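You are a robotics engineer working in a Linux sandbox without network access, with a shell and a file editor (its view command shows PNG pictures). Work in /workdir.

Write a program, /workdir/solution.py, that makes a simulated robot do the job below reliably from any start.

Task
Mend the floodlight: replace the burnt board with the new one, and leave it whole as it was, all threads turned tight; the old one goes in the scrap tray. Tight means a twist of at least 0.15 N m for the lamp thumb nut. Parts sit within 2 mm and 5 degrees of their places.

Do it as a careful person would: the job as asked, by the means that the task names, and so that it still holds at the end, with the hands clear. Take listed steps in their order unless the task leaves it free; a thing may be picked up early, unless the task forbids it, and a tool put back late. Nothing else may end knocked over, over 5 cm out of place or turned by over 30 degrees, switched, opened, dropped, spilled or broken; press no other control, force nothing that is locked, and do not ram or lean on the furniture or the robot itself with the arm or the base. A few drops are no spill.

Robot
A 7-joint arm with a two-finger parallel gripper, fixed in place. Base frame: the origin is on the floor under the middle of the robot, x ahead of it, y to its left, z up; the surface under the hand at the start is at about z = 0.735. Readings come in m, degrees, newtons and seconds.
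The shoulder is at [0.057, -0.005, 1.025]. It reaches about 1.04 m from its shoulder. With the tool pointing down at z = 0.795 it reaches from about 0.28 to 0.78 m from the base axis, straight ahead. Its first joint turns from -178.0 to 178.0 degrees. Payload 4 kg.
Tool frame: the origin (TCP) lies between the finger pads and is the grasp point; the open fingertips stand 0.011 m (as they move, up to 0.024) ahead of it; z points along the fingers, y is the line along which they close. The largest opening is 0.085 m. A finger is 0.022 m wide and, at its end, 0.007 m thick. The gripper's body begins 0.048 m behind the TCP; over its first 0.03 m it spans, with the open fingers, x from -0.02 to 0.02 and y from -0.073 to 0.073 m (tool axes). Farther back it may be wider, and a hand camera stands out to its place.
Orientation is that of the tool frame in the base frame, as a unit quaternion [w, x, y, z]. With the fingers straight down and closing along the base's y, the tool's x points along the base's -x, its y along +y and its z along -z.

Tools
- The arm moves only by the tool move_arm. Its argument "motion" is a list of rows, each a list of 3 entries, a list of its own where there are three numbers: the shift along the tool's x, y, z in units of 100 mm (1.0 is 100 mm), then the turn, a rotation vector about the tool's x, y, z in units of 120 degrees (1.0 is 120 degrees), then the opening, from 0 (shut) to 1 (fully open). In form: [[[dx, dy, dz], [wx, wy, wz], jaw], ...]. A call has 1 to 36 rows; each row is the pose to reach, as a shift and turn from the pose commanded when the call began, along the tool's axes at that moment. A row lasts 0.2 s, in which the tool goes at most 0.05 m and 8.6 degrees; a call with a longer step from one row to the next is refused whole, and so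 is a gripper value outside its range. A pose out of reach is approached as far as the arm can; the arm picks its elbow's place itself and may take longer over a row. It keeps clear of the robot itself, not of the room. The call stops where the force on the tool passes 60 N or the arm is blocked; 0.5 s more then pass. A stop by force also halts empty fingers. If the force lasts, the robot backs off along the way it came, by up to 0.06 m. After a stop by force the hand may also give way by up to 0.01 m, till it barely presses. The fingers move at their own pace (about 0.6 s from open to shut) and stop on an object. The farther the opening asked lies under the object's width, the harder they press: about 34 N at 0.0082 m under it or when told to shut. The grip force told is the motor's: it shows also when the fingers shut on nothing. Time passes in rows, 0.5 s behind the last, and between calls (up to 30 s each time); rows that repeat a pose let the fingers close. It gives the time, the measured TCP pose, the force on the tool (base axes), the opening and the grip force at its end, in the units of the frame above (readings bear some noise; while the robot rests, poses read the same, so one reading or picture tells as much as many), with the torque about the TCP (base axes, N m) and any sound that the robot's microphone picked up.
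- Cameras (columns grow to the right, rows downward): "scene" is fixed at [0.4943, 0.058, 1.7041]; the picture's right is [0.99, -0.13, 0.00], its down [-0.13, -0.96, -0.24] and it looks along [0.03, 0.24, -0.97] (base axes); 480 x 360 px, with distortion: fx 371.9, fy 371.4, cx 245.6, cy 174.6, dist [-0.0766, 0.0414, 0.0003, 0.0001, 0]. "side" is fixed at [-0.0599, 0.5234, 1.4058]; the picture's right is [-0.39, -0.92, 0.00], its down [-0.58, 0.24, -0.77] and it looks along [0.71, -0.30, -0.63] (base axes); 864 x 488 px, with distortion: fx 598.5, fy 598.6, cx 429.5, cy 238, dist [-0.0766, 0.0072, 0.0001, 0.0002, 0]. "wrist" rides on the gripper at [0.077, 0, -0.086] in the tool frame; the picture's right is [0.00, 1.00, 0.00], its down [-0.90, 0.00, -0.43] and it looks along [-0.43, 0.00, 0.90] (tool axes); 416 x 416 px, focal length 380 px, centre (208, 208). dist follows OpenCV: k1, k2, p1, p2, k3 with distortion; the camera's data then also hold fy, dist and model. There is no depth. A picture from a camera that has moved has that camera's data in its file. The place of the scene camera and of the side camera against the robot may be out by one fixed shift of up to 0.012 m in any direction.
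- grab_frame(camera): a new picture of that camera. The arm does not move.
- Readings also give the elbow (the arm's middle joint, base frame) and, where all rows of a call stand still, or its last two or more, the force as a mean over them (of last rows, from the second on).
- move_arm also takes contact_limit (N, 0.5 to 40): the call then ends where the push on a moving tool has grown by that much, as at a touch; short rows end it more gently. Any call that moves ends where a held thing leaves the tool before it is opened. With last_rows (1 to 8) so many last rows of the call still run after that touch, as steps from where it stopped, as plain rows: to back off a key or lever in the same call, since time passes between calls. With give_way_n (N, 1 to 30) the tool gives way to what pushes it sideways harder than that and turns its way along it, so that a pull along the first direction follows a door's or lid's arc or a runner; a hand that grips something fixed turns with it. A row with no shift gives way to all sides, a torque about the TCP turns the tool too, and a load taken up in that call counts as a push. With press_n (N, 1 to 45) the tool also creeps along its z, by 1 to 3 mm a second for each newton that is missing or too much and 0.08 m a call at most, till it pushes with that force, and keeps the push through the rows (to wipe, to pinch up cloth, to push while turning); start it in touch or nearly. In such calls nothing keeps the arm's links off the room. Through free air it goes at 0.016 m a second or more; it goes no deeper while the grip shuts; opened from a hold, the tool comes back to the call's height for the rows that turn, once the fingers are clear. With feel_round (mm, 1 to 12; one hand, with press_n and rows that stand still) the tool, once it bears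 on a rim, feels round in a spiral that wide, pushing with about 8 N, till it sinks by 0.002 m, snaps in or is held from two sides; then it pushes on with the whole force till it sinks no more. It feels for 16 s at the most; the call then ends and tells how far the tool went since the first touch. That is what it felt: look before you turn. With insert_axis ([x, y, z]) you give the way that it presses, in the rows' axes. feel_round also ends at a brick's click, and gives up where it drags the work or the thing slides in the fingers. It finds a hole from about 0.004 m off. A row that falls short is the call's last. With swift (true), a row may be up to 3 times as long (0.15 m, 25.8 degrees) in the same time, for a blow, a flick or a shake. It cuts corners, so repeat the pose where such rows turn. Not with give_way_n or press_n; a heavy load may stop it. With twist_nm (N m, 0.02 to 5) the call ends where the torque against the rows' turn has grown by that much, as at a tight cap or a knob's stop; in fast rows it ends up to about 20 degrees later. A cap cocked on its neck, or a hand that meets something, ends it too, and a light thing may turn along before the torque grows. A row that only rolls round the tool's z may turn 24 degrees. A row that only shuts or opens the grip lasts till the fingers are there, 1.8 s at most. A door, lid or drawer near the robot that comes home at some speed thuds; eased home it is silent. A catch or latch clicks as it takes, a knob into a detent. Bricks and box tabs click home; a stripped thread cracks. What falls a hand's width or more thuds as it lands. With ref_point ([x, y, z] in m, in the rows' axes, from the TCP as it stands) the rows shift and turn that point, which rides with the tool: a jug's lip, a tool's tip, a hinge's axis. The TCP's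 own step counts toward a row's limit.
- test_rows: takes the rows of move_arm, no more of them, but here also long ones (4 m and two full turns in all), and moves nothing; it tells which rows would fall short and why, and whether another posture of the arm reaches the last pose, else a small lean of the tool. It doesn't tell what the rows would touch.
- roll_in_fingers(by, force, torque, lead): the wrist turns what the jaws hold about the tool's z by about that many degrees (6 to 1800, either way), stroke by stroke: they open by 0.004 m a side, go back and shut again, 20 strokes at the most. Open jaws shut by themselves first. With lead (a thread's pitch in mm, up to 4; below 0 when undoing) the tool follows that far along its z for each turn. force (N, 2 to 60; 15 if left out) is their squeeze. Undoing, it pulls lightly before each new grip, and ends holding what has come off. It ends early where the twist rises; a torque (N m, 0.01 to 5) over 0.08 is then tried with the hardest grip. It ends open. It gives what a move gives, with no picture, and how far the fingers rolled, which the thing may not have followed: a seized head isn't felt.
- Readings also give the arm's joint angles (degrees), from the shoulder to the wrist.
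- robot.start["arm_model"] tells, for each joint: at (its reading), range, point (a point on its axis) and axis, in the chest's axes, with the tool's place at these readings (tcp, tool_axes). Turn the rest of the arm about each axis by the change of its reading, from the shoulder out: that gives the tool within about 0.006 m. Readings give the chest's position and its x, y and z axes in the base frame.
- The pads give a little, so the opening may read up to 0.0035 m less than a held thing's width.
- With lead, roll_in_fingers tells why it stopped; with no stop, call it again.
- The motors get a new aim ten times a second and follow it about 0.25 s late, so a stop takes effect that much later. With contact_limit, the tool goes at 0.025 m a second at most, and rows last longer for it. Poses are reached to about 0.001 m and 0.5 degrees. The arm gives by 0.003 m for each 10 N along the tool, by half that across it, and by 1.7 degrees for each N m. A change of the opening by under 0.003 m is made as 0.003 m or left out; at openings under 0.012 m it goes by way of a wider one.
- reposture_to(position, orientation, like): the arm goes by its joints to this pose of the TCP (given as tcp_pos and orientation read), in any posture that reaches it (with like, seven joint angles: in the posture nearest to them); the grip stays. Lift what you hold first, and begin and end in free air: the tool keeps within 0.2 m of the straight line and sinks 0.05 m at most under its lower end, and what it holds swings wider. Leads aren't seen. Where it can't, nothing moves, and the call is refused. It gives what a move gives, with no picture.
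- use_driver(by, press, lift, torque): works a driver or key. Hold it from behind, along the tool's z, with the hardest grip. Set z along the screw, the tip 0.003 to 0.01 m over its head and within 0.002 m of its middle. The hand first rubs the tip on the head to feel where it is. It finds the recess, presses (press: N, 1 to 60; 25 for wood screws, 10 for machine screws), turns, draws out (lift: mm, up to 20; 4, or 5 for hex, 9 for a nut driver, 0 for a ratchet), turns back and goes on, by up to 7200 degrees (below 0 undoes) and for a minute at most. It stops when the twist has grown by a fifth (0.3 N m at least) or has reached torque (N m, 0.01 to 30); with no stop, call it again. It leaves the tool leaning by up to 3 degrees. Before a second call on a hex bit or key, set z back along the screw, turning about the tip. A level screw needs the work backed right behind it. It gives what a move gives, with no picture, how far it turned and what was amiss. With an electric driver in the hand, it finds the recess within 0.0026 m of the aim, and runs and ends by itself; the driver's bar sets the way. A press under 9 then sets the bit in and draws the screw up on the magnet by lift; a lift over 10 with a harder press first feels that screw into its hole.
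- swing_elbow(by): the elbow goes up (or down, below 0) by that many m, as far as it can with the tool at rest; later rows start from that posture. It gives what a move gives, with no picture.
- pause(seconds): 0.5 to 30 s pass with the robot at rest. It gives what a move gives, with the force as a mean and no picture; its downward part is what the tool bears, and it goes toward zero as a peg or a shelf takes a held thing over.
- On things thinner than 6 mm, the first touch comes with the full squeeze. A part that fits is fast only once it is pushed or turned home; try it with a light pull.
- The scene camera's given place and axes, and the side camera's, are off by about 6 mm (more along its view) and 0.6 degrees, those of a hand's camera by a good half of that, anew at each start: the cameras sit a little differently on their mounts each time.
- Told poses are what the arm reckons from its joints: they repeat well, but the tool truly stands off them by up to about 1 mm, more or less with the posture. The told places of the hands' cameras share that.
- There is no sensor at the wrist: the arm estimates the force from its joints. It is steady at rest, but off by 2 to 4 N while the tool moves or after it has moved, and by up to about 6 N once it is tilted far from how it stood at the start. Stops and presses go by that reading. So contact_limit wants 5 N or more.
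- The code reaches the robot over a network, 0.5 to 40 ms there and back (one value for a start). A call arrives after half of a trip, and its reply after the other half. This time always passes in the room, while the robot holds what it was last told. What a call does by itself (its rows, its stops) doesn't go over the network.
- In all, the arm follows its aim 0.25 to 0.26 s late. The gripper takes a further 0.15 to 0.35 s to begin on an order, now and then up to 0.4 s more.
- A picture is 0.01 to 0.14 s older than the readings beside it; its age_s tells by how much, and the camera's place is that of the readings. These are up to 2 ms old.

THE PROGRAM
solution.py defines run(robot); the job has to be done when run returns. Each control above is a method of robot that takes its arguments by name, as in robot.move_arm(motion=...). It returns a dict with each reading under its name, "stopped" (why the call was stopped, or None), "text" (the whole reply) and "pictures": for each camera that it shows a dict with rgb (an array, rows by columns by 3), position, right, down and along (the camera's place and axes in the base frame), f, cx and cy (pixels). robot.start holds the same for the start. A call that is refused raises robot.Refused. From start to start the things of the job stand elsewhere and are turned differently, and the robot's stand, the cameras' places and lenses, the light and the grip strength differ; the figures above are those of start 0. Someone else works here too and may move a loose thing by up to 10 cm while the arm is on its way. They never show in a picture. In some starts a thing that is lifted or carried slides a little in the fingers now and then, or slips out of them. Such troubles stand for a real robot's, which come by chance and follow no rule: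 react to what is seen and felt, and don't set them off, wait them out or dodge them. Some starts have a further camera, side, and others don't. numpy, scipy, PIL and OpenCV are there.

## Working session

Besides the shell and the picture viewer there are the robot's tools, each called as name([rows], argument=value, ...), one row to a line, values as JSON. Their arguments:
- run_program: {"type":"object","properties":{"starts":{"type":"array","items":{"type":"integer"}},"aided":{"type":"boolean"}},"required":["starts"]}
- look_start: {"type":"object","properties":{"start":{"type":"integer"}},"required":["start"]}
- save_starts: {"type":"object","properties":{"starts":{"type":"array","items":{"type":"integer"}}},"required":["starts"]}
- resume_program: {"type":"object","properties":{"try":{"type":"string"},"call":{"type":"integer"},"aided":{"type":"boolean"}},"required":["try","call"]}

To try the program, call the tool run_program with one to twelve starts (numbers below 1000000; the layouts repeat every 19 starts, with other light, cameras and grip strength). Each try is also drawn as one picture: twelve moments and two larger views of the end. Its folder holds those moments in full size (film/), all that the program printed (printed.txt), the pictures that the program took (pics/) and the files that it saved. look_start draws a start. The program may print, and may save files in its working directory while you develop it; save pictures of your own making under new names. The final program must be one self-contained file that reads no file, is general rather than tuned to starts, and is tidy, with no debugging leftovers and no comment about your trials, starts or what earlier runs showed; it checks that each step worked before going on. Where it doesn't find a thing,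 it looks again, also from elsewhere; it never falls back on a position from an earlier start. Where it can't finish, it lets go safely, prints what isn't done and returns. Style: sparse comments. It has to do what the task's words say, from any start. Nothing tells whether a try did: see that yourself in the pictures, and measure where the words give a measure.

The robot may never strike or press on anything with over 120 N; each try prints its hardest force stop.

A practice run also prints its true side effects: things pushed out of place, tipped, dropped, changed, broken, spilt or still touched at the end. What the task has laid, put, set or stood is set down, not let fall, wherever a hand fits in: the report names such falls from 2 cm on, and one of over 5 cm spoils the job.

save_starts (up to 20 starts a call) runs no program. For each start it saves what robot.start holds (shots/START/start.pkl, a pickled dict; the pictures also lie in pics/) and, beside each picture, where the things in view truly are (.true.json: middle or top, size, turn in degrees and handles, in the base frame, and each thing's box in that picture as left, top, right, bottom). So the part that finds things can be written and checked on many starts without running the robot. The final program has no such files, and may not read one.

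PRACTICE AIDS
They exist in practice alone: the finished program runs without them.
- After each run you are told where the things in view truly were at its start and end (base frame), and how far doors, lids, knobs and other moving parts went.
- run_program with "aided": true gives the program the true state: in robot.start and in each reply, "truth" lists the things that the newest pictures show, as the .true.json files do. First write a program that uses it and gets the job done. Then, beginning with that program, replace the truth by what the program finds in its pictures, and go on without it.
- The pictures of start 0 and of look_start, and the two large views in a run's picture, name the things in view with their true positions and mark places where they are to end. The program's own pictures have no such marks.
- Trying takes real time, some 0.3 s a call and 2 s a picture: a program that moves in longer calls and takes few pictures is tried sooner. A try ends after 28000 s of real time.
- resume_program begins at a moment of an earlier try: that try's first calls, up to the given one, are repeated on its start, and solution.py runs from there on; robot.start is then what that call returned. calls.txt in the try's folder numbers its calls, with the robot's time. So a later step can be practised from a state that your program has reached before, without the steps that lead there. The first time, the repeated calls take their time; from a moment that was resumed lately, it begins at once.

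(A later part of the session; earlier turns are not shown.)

View /workdir/v/m.png

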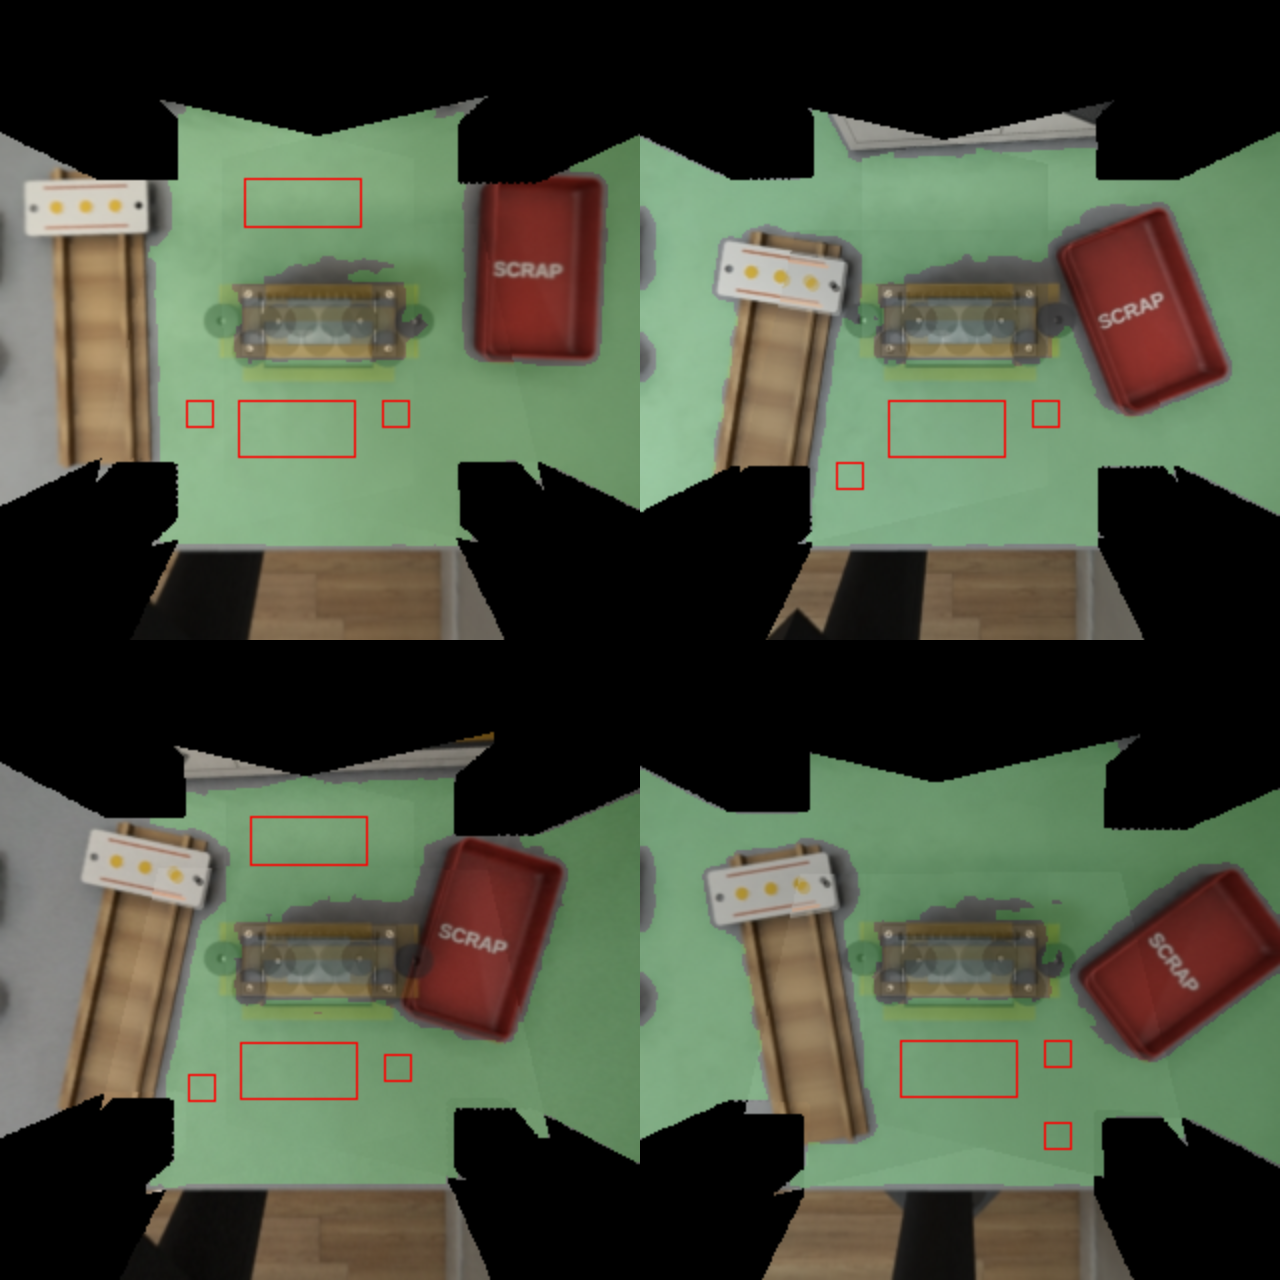

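```bash
cd /workdir && ls && wc -l src/* && cat src/1_geometry.py src/2_vision.py
```

```text
build.py
cal007.pkl
corr004.pkl
dev
lm.py
mont.py
pics
runs
shots
solution.py
src
start0
summ.py
t1.py
t10.py
t11.py
t2.py
t3.py
t4.py
t5.py
t6.py
t7.py
t8.py
t9.py
v
vt.py
  197 src/1_geometry.py
  288 src/2_vision.py
  181 src/3_arm.py
  533 src/4_job.py
 1199 total
"""Replace the burnt board of a floodlight with the new one."""
from dataclasses import dataclass
from itertools import chain

import cv2
import numpy as np
from numpy.linalg import norm
from scipy.spatial.transform import Rotation

MM = 0.001
UP = np.array([0.0, 0.0, 1.0])
TABLE_ABOUT = 0.735

# Heights over the table.
SINK_TOP = 38 * MM
FRAME_TOP = 80 * MM
STUD_TOP = 88 * MM
RACK_FLOOR = 4 * MM
RACK_TOP = 12 * MM
TRAY_FLOOR = 4 * MM

STUD_OFFSET = 50 * MM
PITCH = 1 * MM


class Trouble(Exception):
    """A step that can't be completed."""


# ---------------------------------------------------------------- geometry

class Pose:
    def __init__(self, p=(0, 0, 0), R=np.eye(3)):
        self.p = np.array(p, float)
        self.R = np.array(R, float)

    def __matmul__(self, other):
        return Pose(self.of(other.p), self.R @ other.R)

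    def of(self, points):
        return np.asarray(points) @ self.R.T + self.p

    def inv(self):
        return Pose(-self.R.T @ self.p, self.R.T)

    def moved(self, shift):
        return Pose(self.p + shift, self.R)

    def at_height(self, z):
        return Pose([*self.p[:2], z], self.R)

    def nudged(self, d):
        """Shifted by d[:3] and turned by d[3:] in its own axes."""
        return self @ Pose(d[:3], Rotation.from_rotvec(d[3:6]).as_matrix())

    @property
    def yaw(self):
        return np.degrees(np.arctan2(self.R[1, 0], self.R[0, 0]))

    @property
    def tilt(self):
        return np.degrees(np.arccos(min(1.0, abs(self.R[2, 2]))))


def turn(axis, degrees):
    return Rotation.from_rotvec(np.asarray(axis, float) * degrees, degrees=True).as_matrix()


def level(p, yaw=0.0):
    return Pose(p, turn(UP, yaw))


def wrap(degrees, period=360.0):
    return (degrees + period / 2) % period - period / 2


def unit(v):
    return v / np.maximum(norm(v, axis=-1, keepdims=True), 1e-12)


def gap_xy(a, b):
    return float(norm(a.p[:2] - b.p[:2]))


def box_corners(xs, ys, zs):
    return np.array([[x, y, z] for x in xs for y in ys for z in zs], float)


def fingertip(opening):
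    """How far the fingertips stand ahead of the TCP."""
    return np.sqrt(0.05715 ** 2 - (opening / 2 - 0.006) ** 2) - 0.03285


# ---------------------------------------------------------------- the things
# Shapes are given in mm, from the middle of the top face, with x along the length.

MARK, RIM, FOOT = 0, 1, 2


def ring(x, y, r, z=0.0, role=MARK, step=2.0):
    a = np.linspace(0, 2 * np.pi, max(12, int(2 * np.pi * r / step)), endpoint=False)
    return [(x + r * c, y + r * s, z, c, s, role) for c, s in zip(np.cos(a), np.sin(a))]


def lines(half_x, y, z=0.0, role=MARK, step=2.0):
    xs = np.linspace(-half_x, half_x, int(2 * half_x / step) + 1)
    return [(x, s * y, z, 0, s, role) for s in (-1, 1) for x in xs]


def oblong(length, width, corner, z=0.0, role=MARK, step=2.0):
    ends = lines(width / 2 - corner, length / 2, z, role, step / 1.5)
    return (lines(length / 2 - corner, width / 2, z, role, step)
            + [(y, x, z, ny, nx, role) for x, y, z, nx, ny, role in ends])


def slab(length, width, height, corner):
    return oblong(length, width, corner, 0, RIM) + oblong(length, width, corner, -height, FOOT)


def puck(x, z):
    return (ring(x, 0, 12.35, z, RIM, 1.3) + ring(x, 0, 12.35, z - 9.5, FOOT, 1.3)
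            + ring(x, 0, 3.1, z, MARK, 1.0))


def spots(radius):
    return [e for x in (-28, 0, 28) for e in ring(x, 0, radius)]


def dots(xs, ys, z=0.0):
    return [(x, y, z) for x in xs for y in ys]


class Shape:
    """Edges and coloured places of a thing."""

    def __init__(self, name, size, edges, colours, bodies=()):
        edges = np.array(edges, float)
        self.name = name
        self.length, self.width, self.height = np.array(size) * MM
        self.points = edges[:, :3] * MM
        self.normals = np.column_stack([edges[:, 3:5], np.zeros(len(edges))])
        self.roles = edges[:, 5]
        self.colours = {k: np.array(v, float) * MM for k, v in colours.items()}
        self.bodies = [np.array(b, float) * MM for b in bodies]
        self.round = self.length == self.width
        self.wall = 0.0 if self.round else -self.points[self.roles == FOOT, 2].min(initial=0.0)

    def corners(self, margin=0.0):
        x, y = self.length / 2 + margin, self.width / 2 + margin
        return box_corners((-x, x), (-y, y), (-self.height, 0))

    def covers(self, pose, point):
        x, y, _ = np.abs(pose.inv().of(point))
        return x < self.length / 2 and y < self.width / 2


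def plate(name, width, height, corner, edges, colours):
    holes = ring(-50, 0, 3.8, step=1.2) + ring(50, 0, 3.8, step=1.2)
    return Shape(name, (116, width, height), slab(116, width, height, corner) + holes + edges, colours)


ALONG = range(-50, 51, 10)
WINDOW = oblong(84, 36, 1.5)
TRACKS = lines(38, 17.8, step=4) + lines(38, 20.2, step=4)
NUT_FACE = [(8 * np.cos(a), 8 * np.sin(a), 0) for a in np.arange(12) * np.pi / 6]

FRAME = plate("front frame", 56, 8, 1.5, WINDOW, {"yellow": dots(ALONG, (-23, 23))})
PANE = plate("cover pane", 50, 6, 4, [], {"green": dots(ALONG, (-19, -9, 9, 19))})
REFLECTOR = plate("reflector block", 54, 18, 4, spots(13), {"grey": dots(ALONG, (-20, 20))})
SPACER = plate("spacer plate", 48, 7, 4, spots(9), {"red": dots(ALONG, (-17, 17))})
NEW_BOARD = plate("new board", 52, 3, 4, spots(6.2) + TRACKS,
                  {"yellow": dots((-30, -26, -2, 2, 26, 30), (-2, 2)), "grey": dots(ALONG, (-12, 12))})
BURNT_BOARD = plate("burnt board", 52, 3, 4, spots(12.5),
                    {"wood": dots((-32, -24, -4, 4, 24, 32), (-15.5, 15.5)),
                     "grey": dots((-53, -47, 47, 53), (-14, 14))})
NUT = Shape("thumb nut", (24.4, 24.4, 14), puck(0, 0), {"dark": NUT_FACE})
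RACK = Shape("parts rest", (290, 90, 12),
             lines(143, 27, step=5) + lines(143, 33, step=5)
             + oblong(290, 90, 2, -8, RIM, 5) + oblong(290, 90, 2, -12, FOOT, 5),
             {"wood": dots(range(-135, 136, 15), (-18, 0, 18), -8)})
TRAY = Shape("scrap tray", (170, 100, 24), oblong(170, 100, 9, 0, RIM, 4) + oblong(164, 94, 9, -24, FOOT, 4),
             {"red": dots((-70, -55, -40, -25, 25, 40, 55, 70), (-36, -18, 0, 18, 36), -10)})

SCREWS = [e for x in (-70, 70) for y in (-27, 27) for e in ring(x, y, 3.5, -74.2, step=1.2)]
STACK_BODY = [(-58, -28, -76), (58, 28, -8.5)]
NUT_BODIES = [[(x - 10.5, -10.5, 0.5), (x + 10.5, 10.5, 13.5)] for x in (-50, 50)]
LAMP = Shape("floodlight", (154, 72, 80),
             [e for e in slab(116, 56, 8, 1.5) + WINDOW if np.hypot(abs(e[0]) - 50, e[1]) > 14]
             + puck(-50, 14) + puck(50, 14) + SCREWS,
             {"yellow": dots(range(-30, 31, 10), (-23, 23)),
              "dark": [(x + dx, y, 14) for x, y, _ in NUT_FACE for dx in (-50, 50)]},
             [STACK_BODY] + NUT_BODIES)
LAMP_FOOT = Shape("floodlight's foot", (154, 72, 80), SCREWS, {"dark": dots((-72, 72), (-12, 0, 12), -76)},
                  [STACK_BODY])



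# ---------------------------------------------------------------- vision

class View:
    """A picture with the pose of its camera."""

    def __init__(self, picture, cast=None):
        self.told = Pose(picture["position"],
                         Rotation.from_matrix(np.column_stack(
                             [picture[k] for k in ("right", "down", "along")])).as_matrix())
        self.camera = self.told
        self.focal = np.array([picture["f"], picture.get("fy", picture["f"])])
        self.centre = np.array([picture["cx"], picture["cy"]]) - 0.5
        self.dist = np.array(picture.get("dist", np.zeros(5)), float)
        raw = np.asarray(picture["rgb"], np.float32)
        self.image = cv2.GaussianBlur(raw, (0, 0), 0.8)
        self.soft = cv2.GaussianBlur(raw, (0, 0), 1.3)
        self.clear = np.ones(raw.shape[:2], np.float32)
        step = norm(self.image[:, 1:] - self.image[:, :-1], axis=2)
        self.noise = float(np.median(step)) + 0.3
        pixels = self.soft[::3, ::3].reshape(-1, 3)
        plain = (np.ptp(pixels, axis=1) < 0.2 * pixels.mean(1)) & (pixels.mean(1) > 60)
        self.grey = np.median(pixels[plain] if plain.sum() > 200 else pixels, axis=0)
        self.cast = self.grey / self.grey.mean() if cast is None else cast

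    def project(self, points, camera=None):
        camera = camera or self.camera
        q = (points - camera.p) @ camera.R
        xy = q[..., :2] / np.maximum(q[..., 2:], 5 * MM)
        if self.dist.any():
            k1, k2, p1, p2, k3 = self.dist
            x, y = xy[..., 0], xy[..., 1]
            r2 = np.minimum(x * x + y * y, 1.5)
            k = 1 + r2 * (k1 + r2 * (k2 + r2 * k3))
            xy = np.stack([x * k + 2 * p1 * x * y + p2 * (r2 + 2 * x * x),
                           y * k + p1 * (r2 + 2 * y * y) + 2 * p2 * x * y], -1)
        return xy * self.focal + self.centre

    def footprint(self, z):
        """Where the rays along the picture's border meet the plane at height z."""
        h, w = self.clear.shape
        uv = np.array([(u, v) for u in (0, w / 2, w) for v in (0, h / 2, h)])
        rays = np.column_stack([(uv - self.centre) / self.focal, np.ones(len(uv))]) @ self.camera.R.T
        return self.camera.p + rays * ((z - self.camera.p[2]) / np.minimum(rays[:, 2], -0.05))[:, None]

    def hide(self, points, margin=3):
        hull = cv2.convexHull(np.round(self.project(points)).astype(np.int32))
        cv2.fillConvexPoly(self.clear, hull, 0)
        cv2.polylines(self.clear, [hull], True, 0, 2 * margin)

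    def shows(self, uv):
        return sample(self.clear, uv, cv2.BORDER_CONSTANT) > 0.99

    def is_colour(self, rgb, name):
        r, g, b = np.moveaxis(rgb / self.cast + 1.0, -1, 0)
        light = (r + g + b) / 3 / self.grey.mean()
        if name == "yellow":
            return (b < 0.62 * g) & (g > 0.66 * r) & (g < 1.02 * r)
        if name == "red":
            return (g < 0.64 * r) & (b < 0.66 * r)
        if name == "wood":
            return (b > 0.45 * g) & (b < 0.88 * g) & (g > 0.66 * r) & (g < 0.93 * r)
        if name == "green":
            return (g > 1.035 * r) & (g > 1.015 * b) & (g < 1.4 * r) & (light > 0.4)
        plain = (np.abs(r - g) < 0.13 * g + 3) & (np.abs(b - g) < 0.13 * g + 3)
        if name == "dark":
            return plain & (light < 0.68)
        return plain & (light > 0.45)


def sample(image, uv, border=cv2.BORDER_REPLICATE):
    grid = np.ascontiguousarray(uv.reshape(len(uv), -1, 2), np.float32)
    out = cv2.remap(image, grid, None, cv2.INTER_LINEAR, borderMode=border)
    return out.reshape(uv.shape[:-1] + image.shape[2:])


def behind(points, eye, body):
    """Which points the box `body` hides from the eye."""
    ray = eye - points
    ray = np.where(np.abs(ray) < 1e-9, 1e-9, ray)
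    a, b = (body[0] - points) / ray, (body[1] - points) / ray
    enter, leave = np.minimum(a, b).max(1), np.maximum(a, b).min(1)
    return (enter < leave) & (enter > 0)


@dataclass
class Edges:
    points: np.ndarray
    normals: np.ndarray
    seen_at: np.ndarray
    offsets: np.ndarray
    weights: np.ndarray
    share_in_view: float


def measure_edges(view, shape, pose, reach):
    """Look across each expected edge, up to `reach` pixels, for the true one."""
    eye = pose.inv().of(view.camera.p)
    sight = unit(eye - shape.points)
    facing = (sight * shape.normals).sum(1)
    wall_pixels = facing * shape.wall * view.focal[0] / norm(eye)
    use = np.where(shape.roles == RIM, (facing <= 0) | (wall_pixels > 6), (shape.roles == MARK) | (facing > 0))
    for body in shape.bodies:
        own = ((shape.points > body[0] - 2.5 * MM) & (shape.points < body[1] + 2.5 * MM)).all(1)
        use &= own | ~behind(shape.points, eye, body)
    points, normals = shape.points[use], shape.normals[use]
    uv = view.project(pose.of(points))
    along = unit(view.project(pose.of(points + np.cross(UP, normals) * 0.1 * MM)) - uv)
    across = along[:, ::-1] * [1, -1]
    shown = view.shows(uv + 2 * across) & view.shows(uv - 2 * across)
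    if not shown.any():
        return Edges(points[shown], uv[shown], uv[shown], np.zeros(0), np.zeros(0), 0.0)
    points, uv, along, across = points[shown], uv[shown], along[shown], across[shown]
    steps = np.arange(-reach - 1, reach + 1.01, 0.5)
    line = uv[:, None] + steps[:, None] * across[:, None]
    profile = sum(sample(view.image, line + k * along[:, None]) for k in (-1.5, 0, 1.5)) / 3
    slope = norm(profile[:, 2:] - profile[:, :-2], axis=2)
    left, mid, right = slope[:, :-2], slope[:, 1:-1], slope[:, 2:]
    steps = steps[2:-2]
    strength = mid ** 2 / (mid ** 2 + (2.0 * view.noise) ** 2)
    merit = ((mid >= left) & (mid >= right)) * strength * mid ** 0.35 * np.exp(-(steps / reach) ** 2)
    i = np.arange(len(points)), merit.argmax(1)
    offsets = steps[i[1]] + 0.25 * (left[i] - right[i]) / np.minimum(left[i] - 2 * mid[i] + right[i], -1e-6)
    offsets = np.clip(offsets, -reach, reach)
    weights = np.where(merit[i] > 0, strength[i], 0.0)
    return Edges(points, across, uv + offsets[:, None] * across, offsets, weights, float(shown.mean()))


def solve(misses, weights, spread, start, scale):
    """Robust least squares; `spread` tells how far each unknown may stray from zero."""
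    x = start.copy()
    for _ in range(3):
        r = misses(x)
        jac = np.column_stack([(misses(x + 1e-5 * e) - r) / 1e-5 for e in np.eye(len(x))])
        w = weights / (1 + (r / scale) ** 2) ** 2 / 4.0
        x = x - np.linalg.solve(jac.T @ (jac * w[:, None]) + np.diag(spread ** -2.0),
                                jac.T @ (w * r) + x / spread ** 2)
    return x


def edge_misses(view, edges, pose, camera=None):
    return ((view.project(pose.of(edges.points), camera) - edges.seen_at) * edges.normals).sum(1)


def freedom(xy=20.0, z=0.01, tilt=0.001, yaw=10.0):
    return np.array([xy * MM, xy * MM, z * MM, *np.radians([tilt, tilt, yaw])])


@dataclass
class Sighting:
    pose: Pose
    edges: float
    colour: float
    share_in_view: float

    @property
    def merit(self):
        return self.edges * self.colour * min(1.0, self.share_in_view / 0.7)

    def good(self, edges=0.55, share=0.55):
        return self.edges > edges and self.colour > 0.6 and self.share_in_view > share


def judge(view, shape, pose):
    edges = measure_edges(view, shape, pose, 3)
    if len(edges.points) < 10:
        return Sighting(pose, 0.0, 0.0, 0.0)
    shares = []
    for name, places in shape.colours.items():
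        uv = view.project(pose.of(places))
        shown = view.shows(uv)
        shares.append(view.is_colour(sample(view.soft, uv), name)[shown].mean() if shown.any() else 0.0)
    hits = (np.abs(edges.offsets) < 1.1) & (edges.weights > 0.5)
    return Sighting(pose, float(hits.mean()), float(min(shares)), edges.share_in_view)


def fit(view, shape, pose, spread, reaches=(7, 5, 3, 2)):
    """Bring the shape's edges onto those of the picture."""
    d = np.zeros(6)
    for reach in reaches:
        edges = measure_edges(view, shape, pose.nudged(d), reach)
        if len(edges.points) < 10:
            break
        d = solve(lambda x: edge_misses(view, edges, pose.nudged(x)), edges.weights, spread, d, reach / 2)
    return judge(view, shape, pose.nudged(d))


class TopView:
    """A picture redrawn from above, true to scale on the plane at height z."""

    def __init__(self, view, z, cell, low, high):
        self.z, self.cell, self.low = z, cell, np.asarray(low)
        x, y = np.meshgrid(np.arange(low[0], high[0], cell), np.arange(low[1], high[1], cell))
        uv = view.project(np.stack([x, y, np.full_like(x, z)], -1))
        fine = view.focal[0] * cell / (view.camera.p[2] - z)
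        self.image = sample(cv2.GaussianBlur(view.image, (0, 0), max(0.1, 0.35 * fine)), uv)
        self.shown = view.shows(uv)

    def directions(self):
        """Edge directions as doubled angles; their length is near 1 on a clear edge."""
        gx, gy = (cv2.Sobel(self.image, cv2.CV_32F, *d) for d in ((1, 0), (0, 1)))
        xx, yy, xy = (gx * gx).sum(2), (gy * gy).sum(2), (gx * gy).sum(2)
        total = xx + yy + 8 * np.median((xx + yy)[self.shown]) + 100
        inner = cv2.erode(self.shown.astype(np.uint8), np.ones((3, 3), np.uint8))
        return [cv2.GaussianBlur((inner * c / total).astype(np.float32), (0, 0), 0.8)
                for c in (xx - yy, 2 * xy)]


def correlate(field, cells, weights):
    reach = int(np.abs(cells).max()) + 1
    kernel = np.zeros((2 * reach + 1,) * 2, np.float32)
    index = np.round(cells).astype(int) + reach
    np.add.at(kernel, (index[:, 1], index[:, 0]), weights / len(cells))
    return cv2.filter2D(field, -1, kernel, borderType=cv2.BORDER_CONSTANT)


def candidates(view, shape, z, near=None, radius=1.0, yaw=None, count=4):
    """The likeliest level poses of a shape whose top is at height z."""
    seen = view.footprint(z)[:, :2]
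    middle = np.zeros(2) if near is None else near[:2]
    radius += shape.length / 2
    low, high = np.maximum(seen.min(0), middle - radius), np.minimum(seen.max(0), middle + radius)
    cell = max(min(shape.length / 70, 3 * MM), 0.8 * MM, 0.8 * (view.camera.p[2] - z) / view.focal[0])
    if (high - low < 20 * cell).any():
        return []
    top = TopView(view, z, cell, low, high)
    if top.shown.sum() < 100:
        return []
    cos2, sin2 = top.directions()
    paint = {k: (view.is_colour(top.image, k) & top.shown).astype(np.float32) for k in shape.colours}
    upper = (shape.roles != FOOT) & (shape.points[:, 2] > -15 * MM)
    step = np.degrees(3.5 * cell / shape.length)
    yaws = [0.0] if shape.round else np.arange(0, 180, step) if yaw is None else yaw + np.arange(-9, 10, step)
    best, best_yaw = np.zeros_like(cos2), np.zeros_like(cos2)
    for a in yaws:
        R = turn(UP, a)
        cells = (shape.points[upper] @ R.T)[:, :2] / cell
        nx, ny, _ = (shape.normals[upper] @ R.T).T
        score = correlate(cos2, cells, nx * nx - ny * ny) + correlate(sin2, cells, 2 * nx * ny)
        colour = sum(correlate(paint[k], (places @ R.T)[:, :2] / cell, 1.0) for k, places in shape.colours.items())
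        score = np.maximum(score, 0) * (0.15 + colour / len(paint))
        best_yaw[score > best] = a
        best = np.maximum(best, score)
    poses = []
    while len(poses) < count and best.max() > 0.06:
        row, col = np.unravel_index(best.argmax(), best.shape)
        poses.append(level([low[0] + col * cell, low[1] + row * cell, z], float(best_yaw[row, col])))
        cv2.circle(best, (int(col), int(row)), int(shape.width / 5 / cell) + 1, 0, -1)
    return poses


def detect(view, shape, heights, spread, **where):
    """Fitted sightings of a shape, the best one first."""
    found = [fit(view, shape, pose, spread) for z in heights for pose in candidates(view, shape, z, **where)]
    return sorted(found, key=lambda s: -s.merit)


def hide_fingers(view, tool, opening, margin):
    half, tip = opening / 2, fingertip(opening)
    for side in (-1, 1):
        for x, ys, zs in ((11, (0, 7.5), (0, -39)), (13.5, (2, 14), (-4, -45)), (19, (2, 38), (-27, -50))):
            corners = box_corners((-x * MM, x * MM), side * (half + np.array(ys) * MM), tip + np.array(zs) * MM)
            view.hide(tool.of(corners), margin)


def calibrate(views, lamp):
    """The hand camera's mount error, the lamp's pose and the misfit in pixels, from views of the whole lamp."""
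    spread = np.concatenate([freedom(), [6 * MM] * 3, np.radians([0.8] * 3)])
    x, sets = np.zeros(12), []
    for view in views:
        view.camera = view.told
        for seen in detect(view, LAMP, [lamp.p[2]], freedom(z=8, tilt=0.6), near=lamp.p, radius=0.03, yaw=lamp.yaw)[:1]:
            if seen.edges > 0.6:
                sets.append((view, measure_edges(view, LAMP, seen.pose, 2)))
    if len(sets) < 4:
        raise Trouble("the floodlight doesn't show clearly enough")

    def misses(x):
        return np.concatenate([edge_misses(v, e, lamp.nudged(x[:6]), v.told.nudged(x[6:])) for v, e in sets])

    for scales in ((100, 10, 2), (2, 1.2), (1.2,)):
        for scale in scales:
            x = solve(misses, np.concatenate([e.weights for _, e in sets]), spread, x, scale)
        for view in views:
            view.camera = view.told.nudged(x[6:])
        sets = [(view, measure_edges(view, LAMP, lamp.nudged(x[:6]), 3)) for view in views]
    return x[6:], lamp.nudged(x[:6]), float(np.median(np.abs(misses(x))))
```

```bash
cd /workdir && cat src/3_arm.py
```

```text
# ---------------------------------------------------------------- arm and hand camera

FINGERS_DOWN = np.diag([1.0, -1.0, -1.0])
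WIDE_OPEN = 85 * MM


class Slipped(Trouble):
    """The held thing has left the fingers."""


def downward(p, yaw):
    return Pose(p, turn(UP, yaw) @ FINGERS_DOWN)


class Arm:
    """Moves in the base frame. `aim` is the commanded pose, from which all rows start."""

    def __init__(self, robot):
        self.robot = robot
        self.reply = robot.start
        self.aim = self.tool
        self.jaw = WIDE_OPEN
        self.load = None
        model = robot.start["arm_model"]
        chest = Pose(robot.start["chest position"], np.transpose(robot.start["chest axes"]))
        base, shoulder, _, elbow, _, wrist, _ = chest.of(model["point"])
        self.shoulder = np.array([*base[:2], shoulder[2]])
        self.reach = norm(elbow - self.shoulder) + norm(wrist - elbow) - 8 * MM
        self.hand_length = norm(chest.of(model["tcp"]) - wrist)

    @property
    def tool(self):
        w, x, y, z = self.reply["orientation"]
        return Pose(self.reply["tcp_pos"], Rotation.from_quat([x, y, z, w]).as_matrix())

    @property
    def opening(self):
        return self.reply["grip_width"]

    def azimuth(self, pose):
        x, y, _ = pose.p - self.shoulder
        return np.degrees(np.arctan2(y, x))

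    def bearing(self, pose):
        """The tool's yaw, counted so that it doesn't wrap within the last joint's range."""
        return self.azimuth(pose) + wrap(pose.yaw - self.azimuth(pose))

    def handy(self, pose):
        """A symmetric thing's pose, the way round that suits the wrist."""
        if abs(wrap(pose.yaw - self.azimuth(pose) - 70)) <= 90:
            return pose
        return pose @ level((0, 0, 0), 180)

    def reaches(self, pose):
        return norm(pose.of([0, 0, -self.hand_length]) - self.shoulder) <= self.reach

    def leaned(self, pose, pivot=0.0):
        """The tool leaned outward as far as the reach needs, about a point ahead of the TCP."""
        point = pose.of([0, 0, pivot])
        axis = unit(np.cross(point - self.shoulder, UP))
        for degrees in np.arange(0, 25, 0.25):
            R = turn(axis, degrees) @ pose.R
            lean = Pose(point - pivot * R[:, 2], R)
            if self.reaches(lean):
                return lean
        raise Trouble("the place is out of reach")

    def pulled_in(self, pose):
        inward = unit((self.shoulder - pose.p) * [1, 1, 0]) * 3 * MM
        for _ in range(300):
            if self.reaches(pose):
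                break
            pose = pose.moved(inward)
        return pose

    def path(self, start, goal, stride):
        spin = self.bearing(goal) - self.bearing(start)
        rest = Rotation.from_matrix((turn(UP, spin) @ start.R).T @ goal.R).as_rotvec(degrees=True)
        n = int(max(norm(goal.p - start.p) / stride, (abs(spin) + norm(rest)) / 8)) + 1
        return [(Pose(start.p + t * (goal.p - start.p), turn(UP, t * spin) @ start.R @ turn(rest, t)), self.jaw)
                for t in np.arange(1, n + 1) / n]

    def rolling(self, start, degrees, jaw):
        """Rows that only roll the tool; positive is the way that drives a nut down."""
        n = int(np.ceil(abs(degrees) / 23.99))
        return [(start @ level((0, 0, 0), degrees * k / n), jaw) for k in range(1, n + 1)]

    def run(self, rows, **options):
        """Go through rows of (pose, opening); False if something stopped the arm."""
        for first in range(0, len(rows), 36):
            start, motion, turned = self.aim, [], np.zeros(3)
            for self.aim, self.jaw in rows[first:first + 36]:
                step = start.inv() @ self.aim
                short = Rotation.from_matrix(step.R).as_rotvec(degrees=True)
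                turned = min(short, short - 360 * unit(short), key=lambda w: norm(w - turned))
                motion.append([(step.p / 0.1).tolist(), (turned / 120).tolist(),
                               float(np.clip(self.jaw / WIDE_OPEN, 0, 1))])
            goal, self.aim = self.aim, start
            self.reply = self.robot.move_arm(motion=motion, **options)
            stopped = self.reply["stopped"]
            if not stopped:
                self.aim = goal
            elif "row's line" in stopped:
                way = unit(goal.p - start.p)
                self.aim = start.moved(way * ((self.tool.p - start.p) @ way))
            else:
                self.aim = self.tool
            if self.load and not self.holds(self.load):
                lost, self.load = self.load, None
                raise Slipped(f"the {lost.name} slipped out of the fingers")
            if stopped:
                return False
        return True

    def holds(self, shape):
        return -3.5 * MM < self.opening - shape.width < 2.0 * MM

    def go(self, goal, jaw=None):
        """A straight move through free air."""
        goal = self.leaned(goal)
        if jaw is not None:
            self.jaw = jaw
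        for _ in range(3):
            rows = self.path(self.aim, goal, 0.025 if self.load else 0.04)
            if not self.run(rows + rows[-1:]):
                continue
            miss = goal.inv() @ self.tool
            if norm(miss.p) < 1.6 * MM and Rotation.from_matrix(miss.R).magnitude() < np.radians(0.8):
                return
            self.aim = self.tool
        if norm(goal.p - self.tool.p) > 5 * MM:
            raise Trouble("the arm can't get where it has to")

    def feel_to(self, z, limit=6, gentle=8 * MM):
        """Straight up or down until something is met; returns the way left to go."""
        for _ in range(4):
            before, way = self.tool.p[2], z - self.aim.p[2]
            near = self.aim.at_height(z - np.clip(way, -gentle, gentle))
            rows = self.path(self.aim, near, 10 * MM) + self.path(near, near.at_height(z), 1 * MM)
            if self.run(rows, contact_limit=limit):
                return 0.0
            if abs(self.tool.p[2] - before) < 0.8 * MM:
                break
        return abs(self.tool.p[2] - z)

    def grip(self, jaw):
        self.run([(self.aim, jaw)])

    def tighten(self, degrees, torque):
        """Turn the nut between the fingers; True once the twist has reached the torque."""
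        self.reply = self.robot.roll_in_fingers(by=degrees, force=20, torque=torque, lead=PITCH / MM)
        self.aim, self.jaw = self.tool, self.opening
        return "torque asked" in (self.reply["stopped"] or "")

    def raise_elbow(self):
        self.reply = self.robot.swing_elbow(by=0.3)


class Eye:
    """The hand camera."""

    def __init__(self, robot, arm):
        self.robot, self.arm = robot, arm
        self.mount = arm.tool.inv() @ View(robot.start["pictures"]["wrist"]).told
        self.error = None
        self.cast = None

    def look(self):
        view = View(self.robot.grab_frame(camera="wrist")["pictures"]["wrist"], self.cast)
        view.tool = view.told @ self.mount.inv()
        if self.error is not None:
            view.camera = view.told.nudged(self.error)
        hide_fingers(view, view.tool, self.arm.opening, 10 if self.error is None else 3)
        return view

    def viewpoint(self, p, z, yaw):
        """The tool pose at height z that has the point p in view, clear of the fingers."""
        ahead = (z - p[2] - self.mount.p[2]) * np.tan(np.radians(20)) - self.mount.p[0]
        return self.arm.pulled_in(downward(p, yaw).nudged([ahead, 0, 0, 0, 0, 0]).at_height(z))
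```

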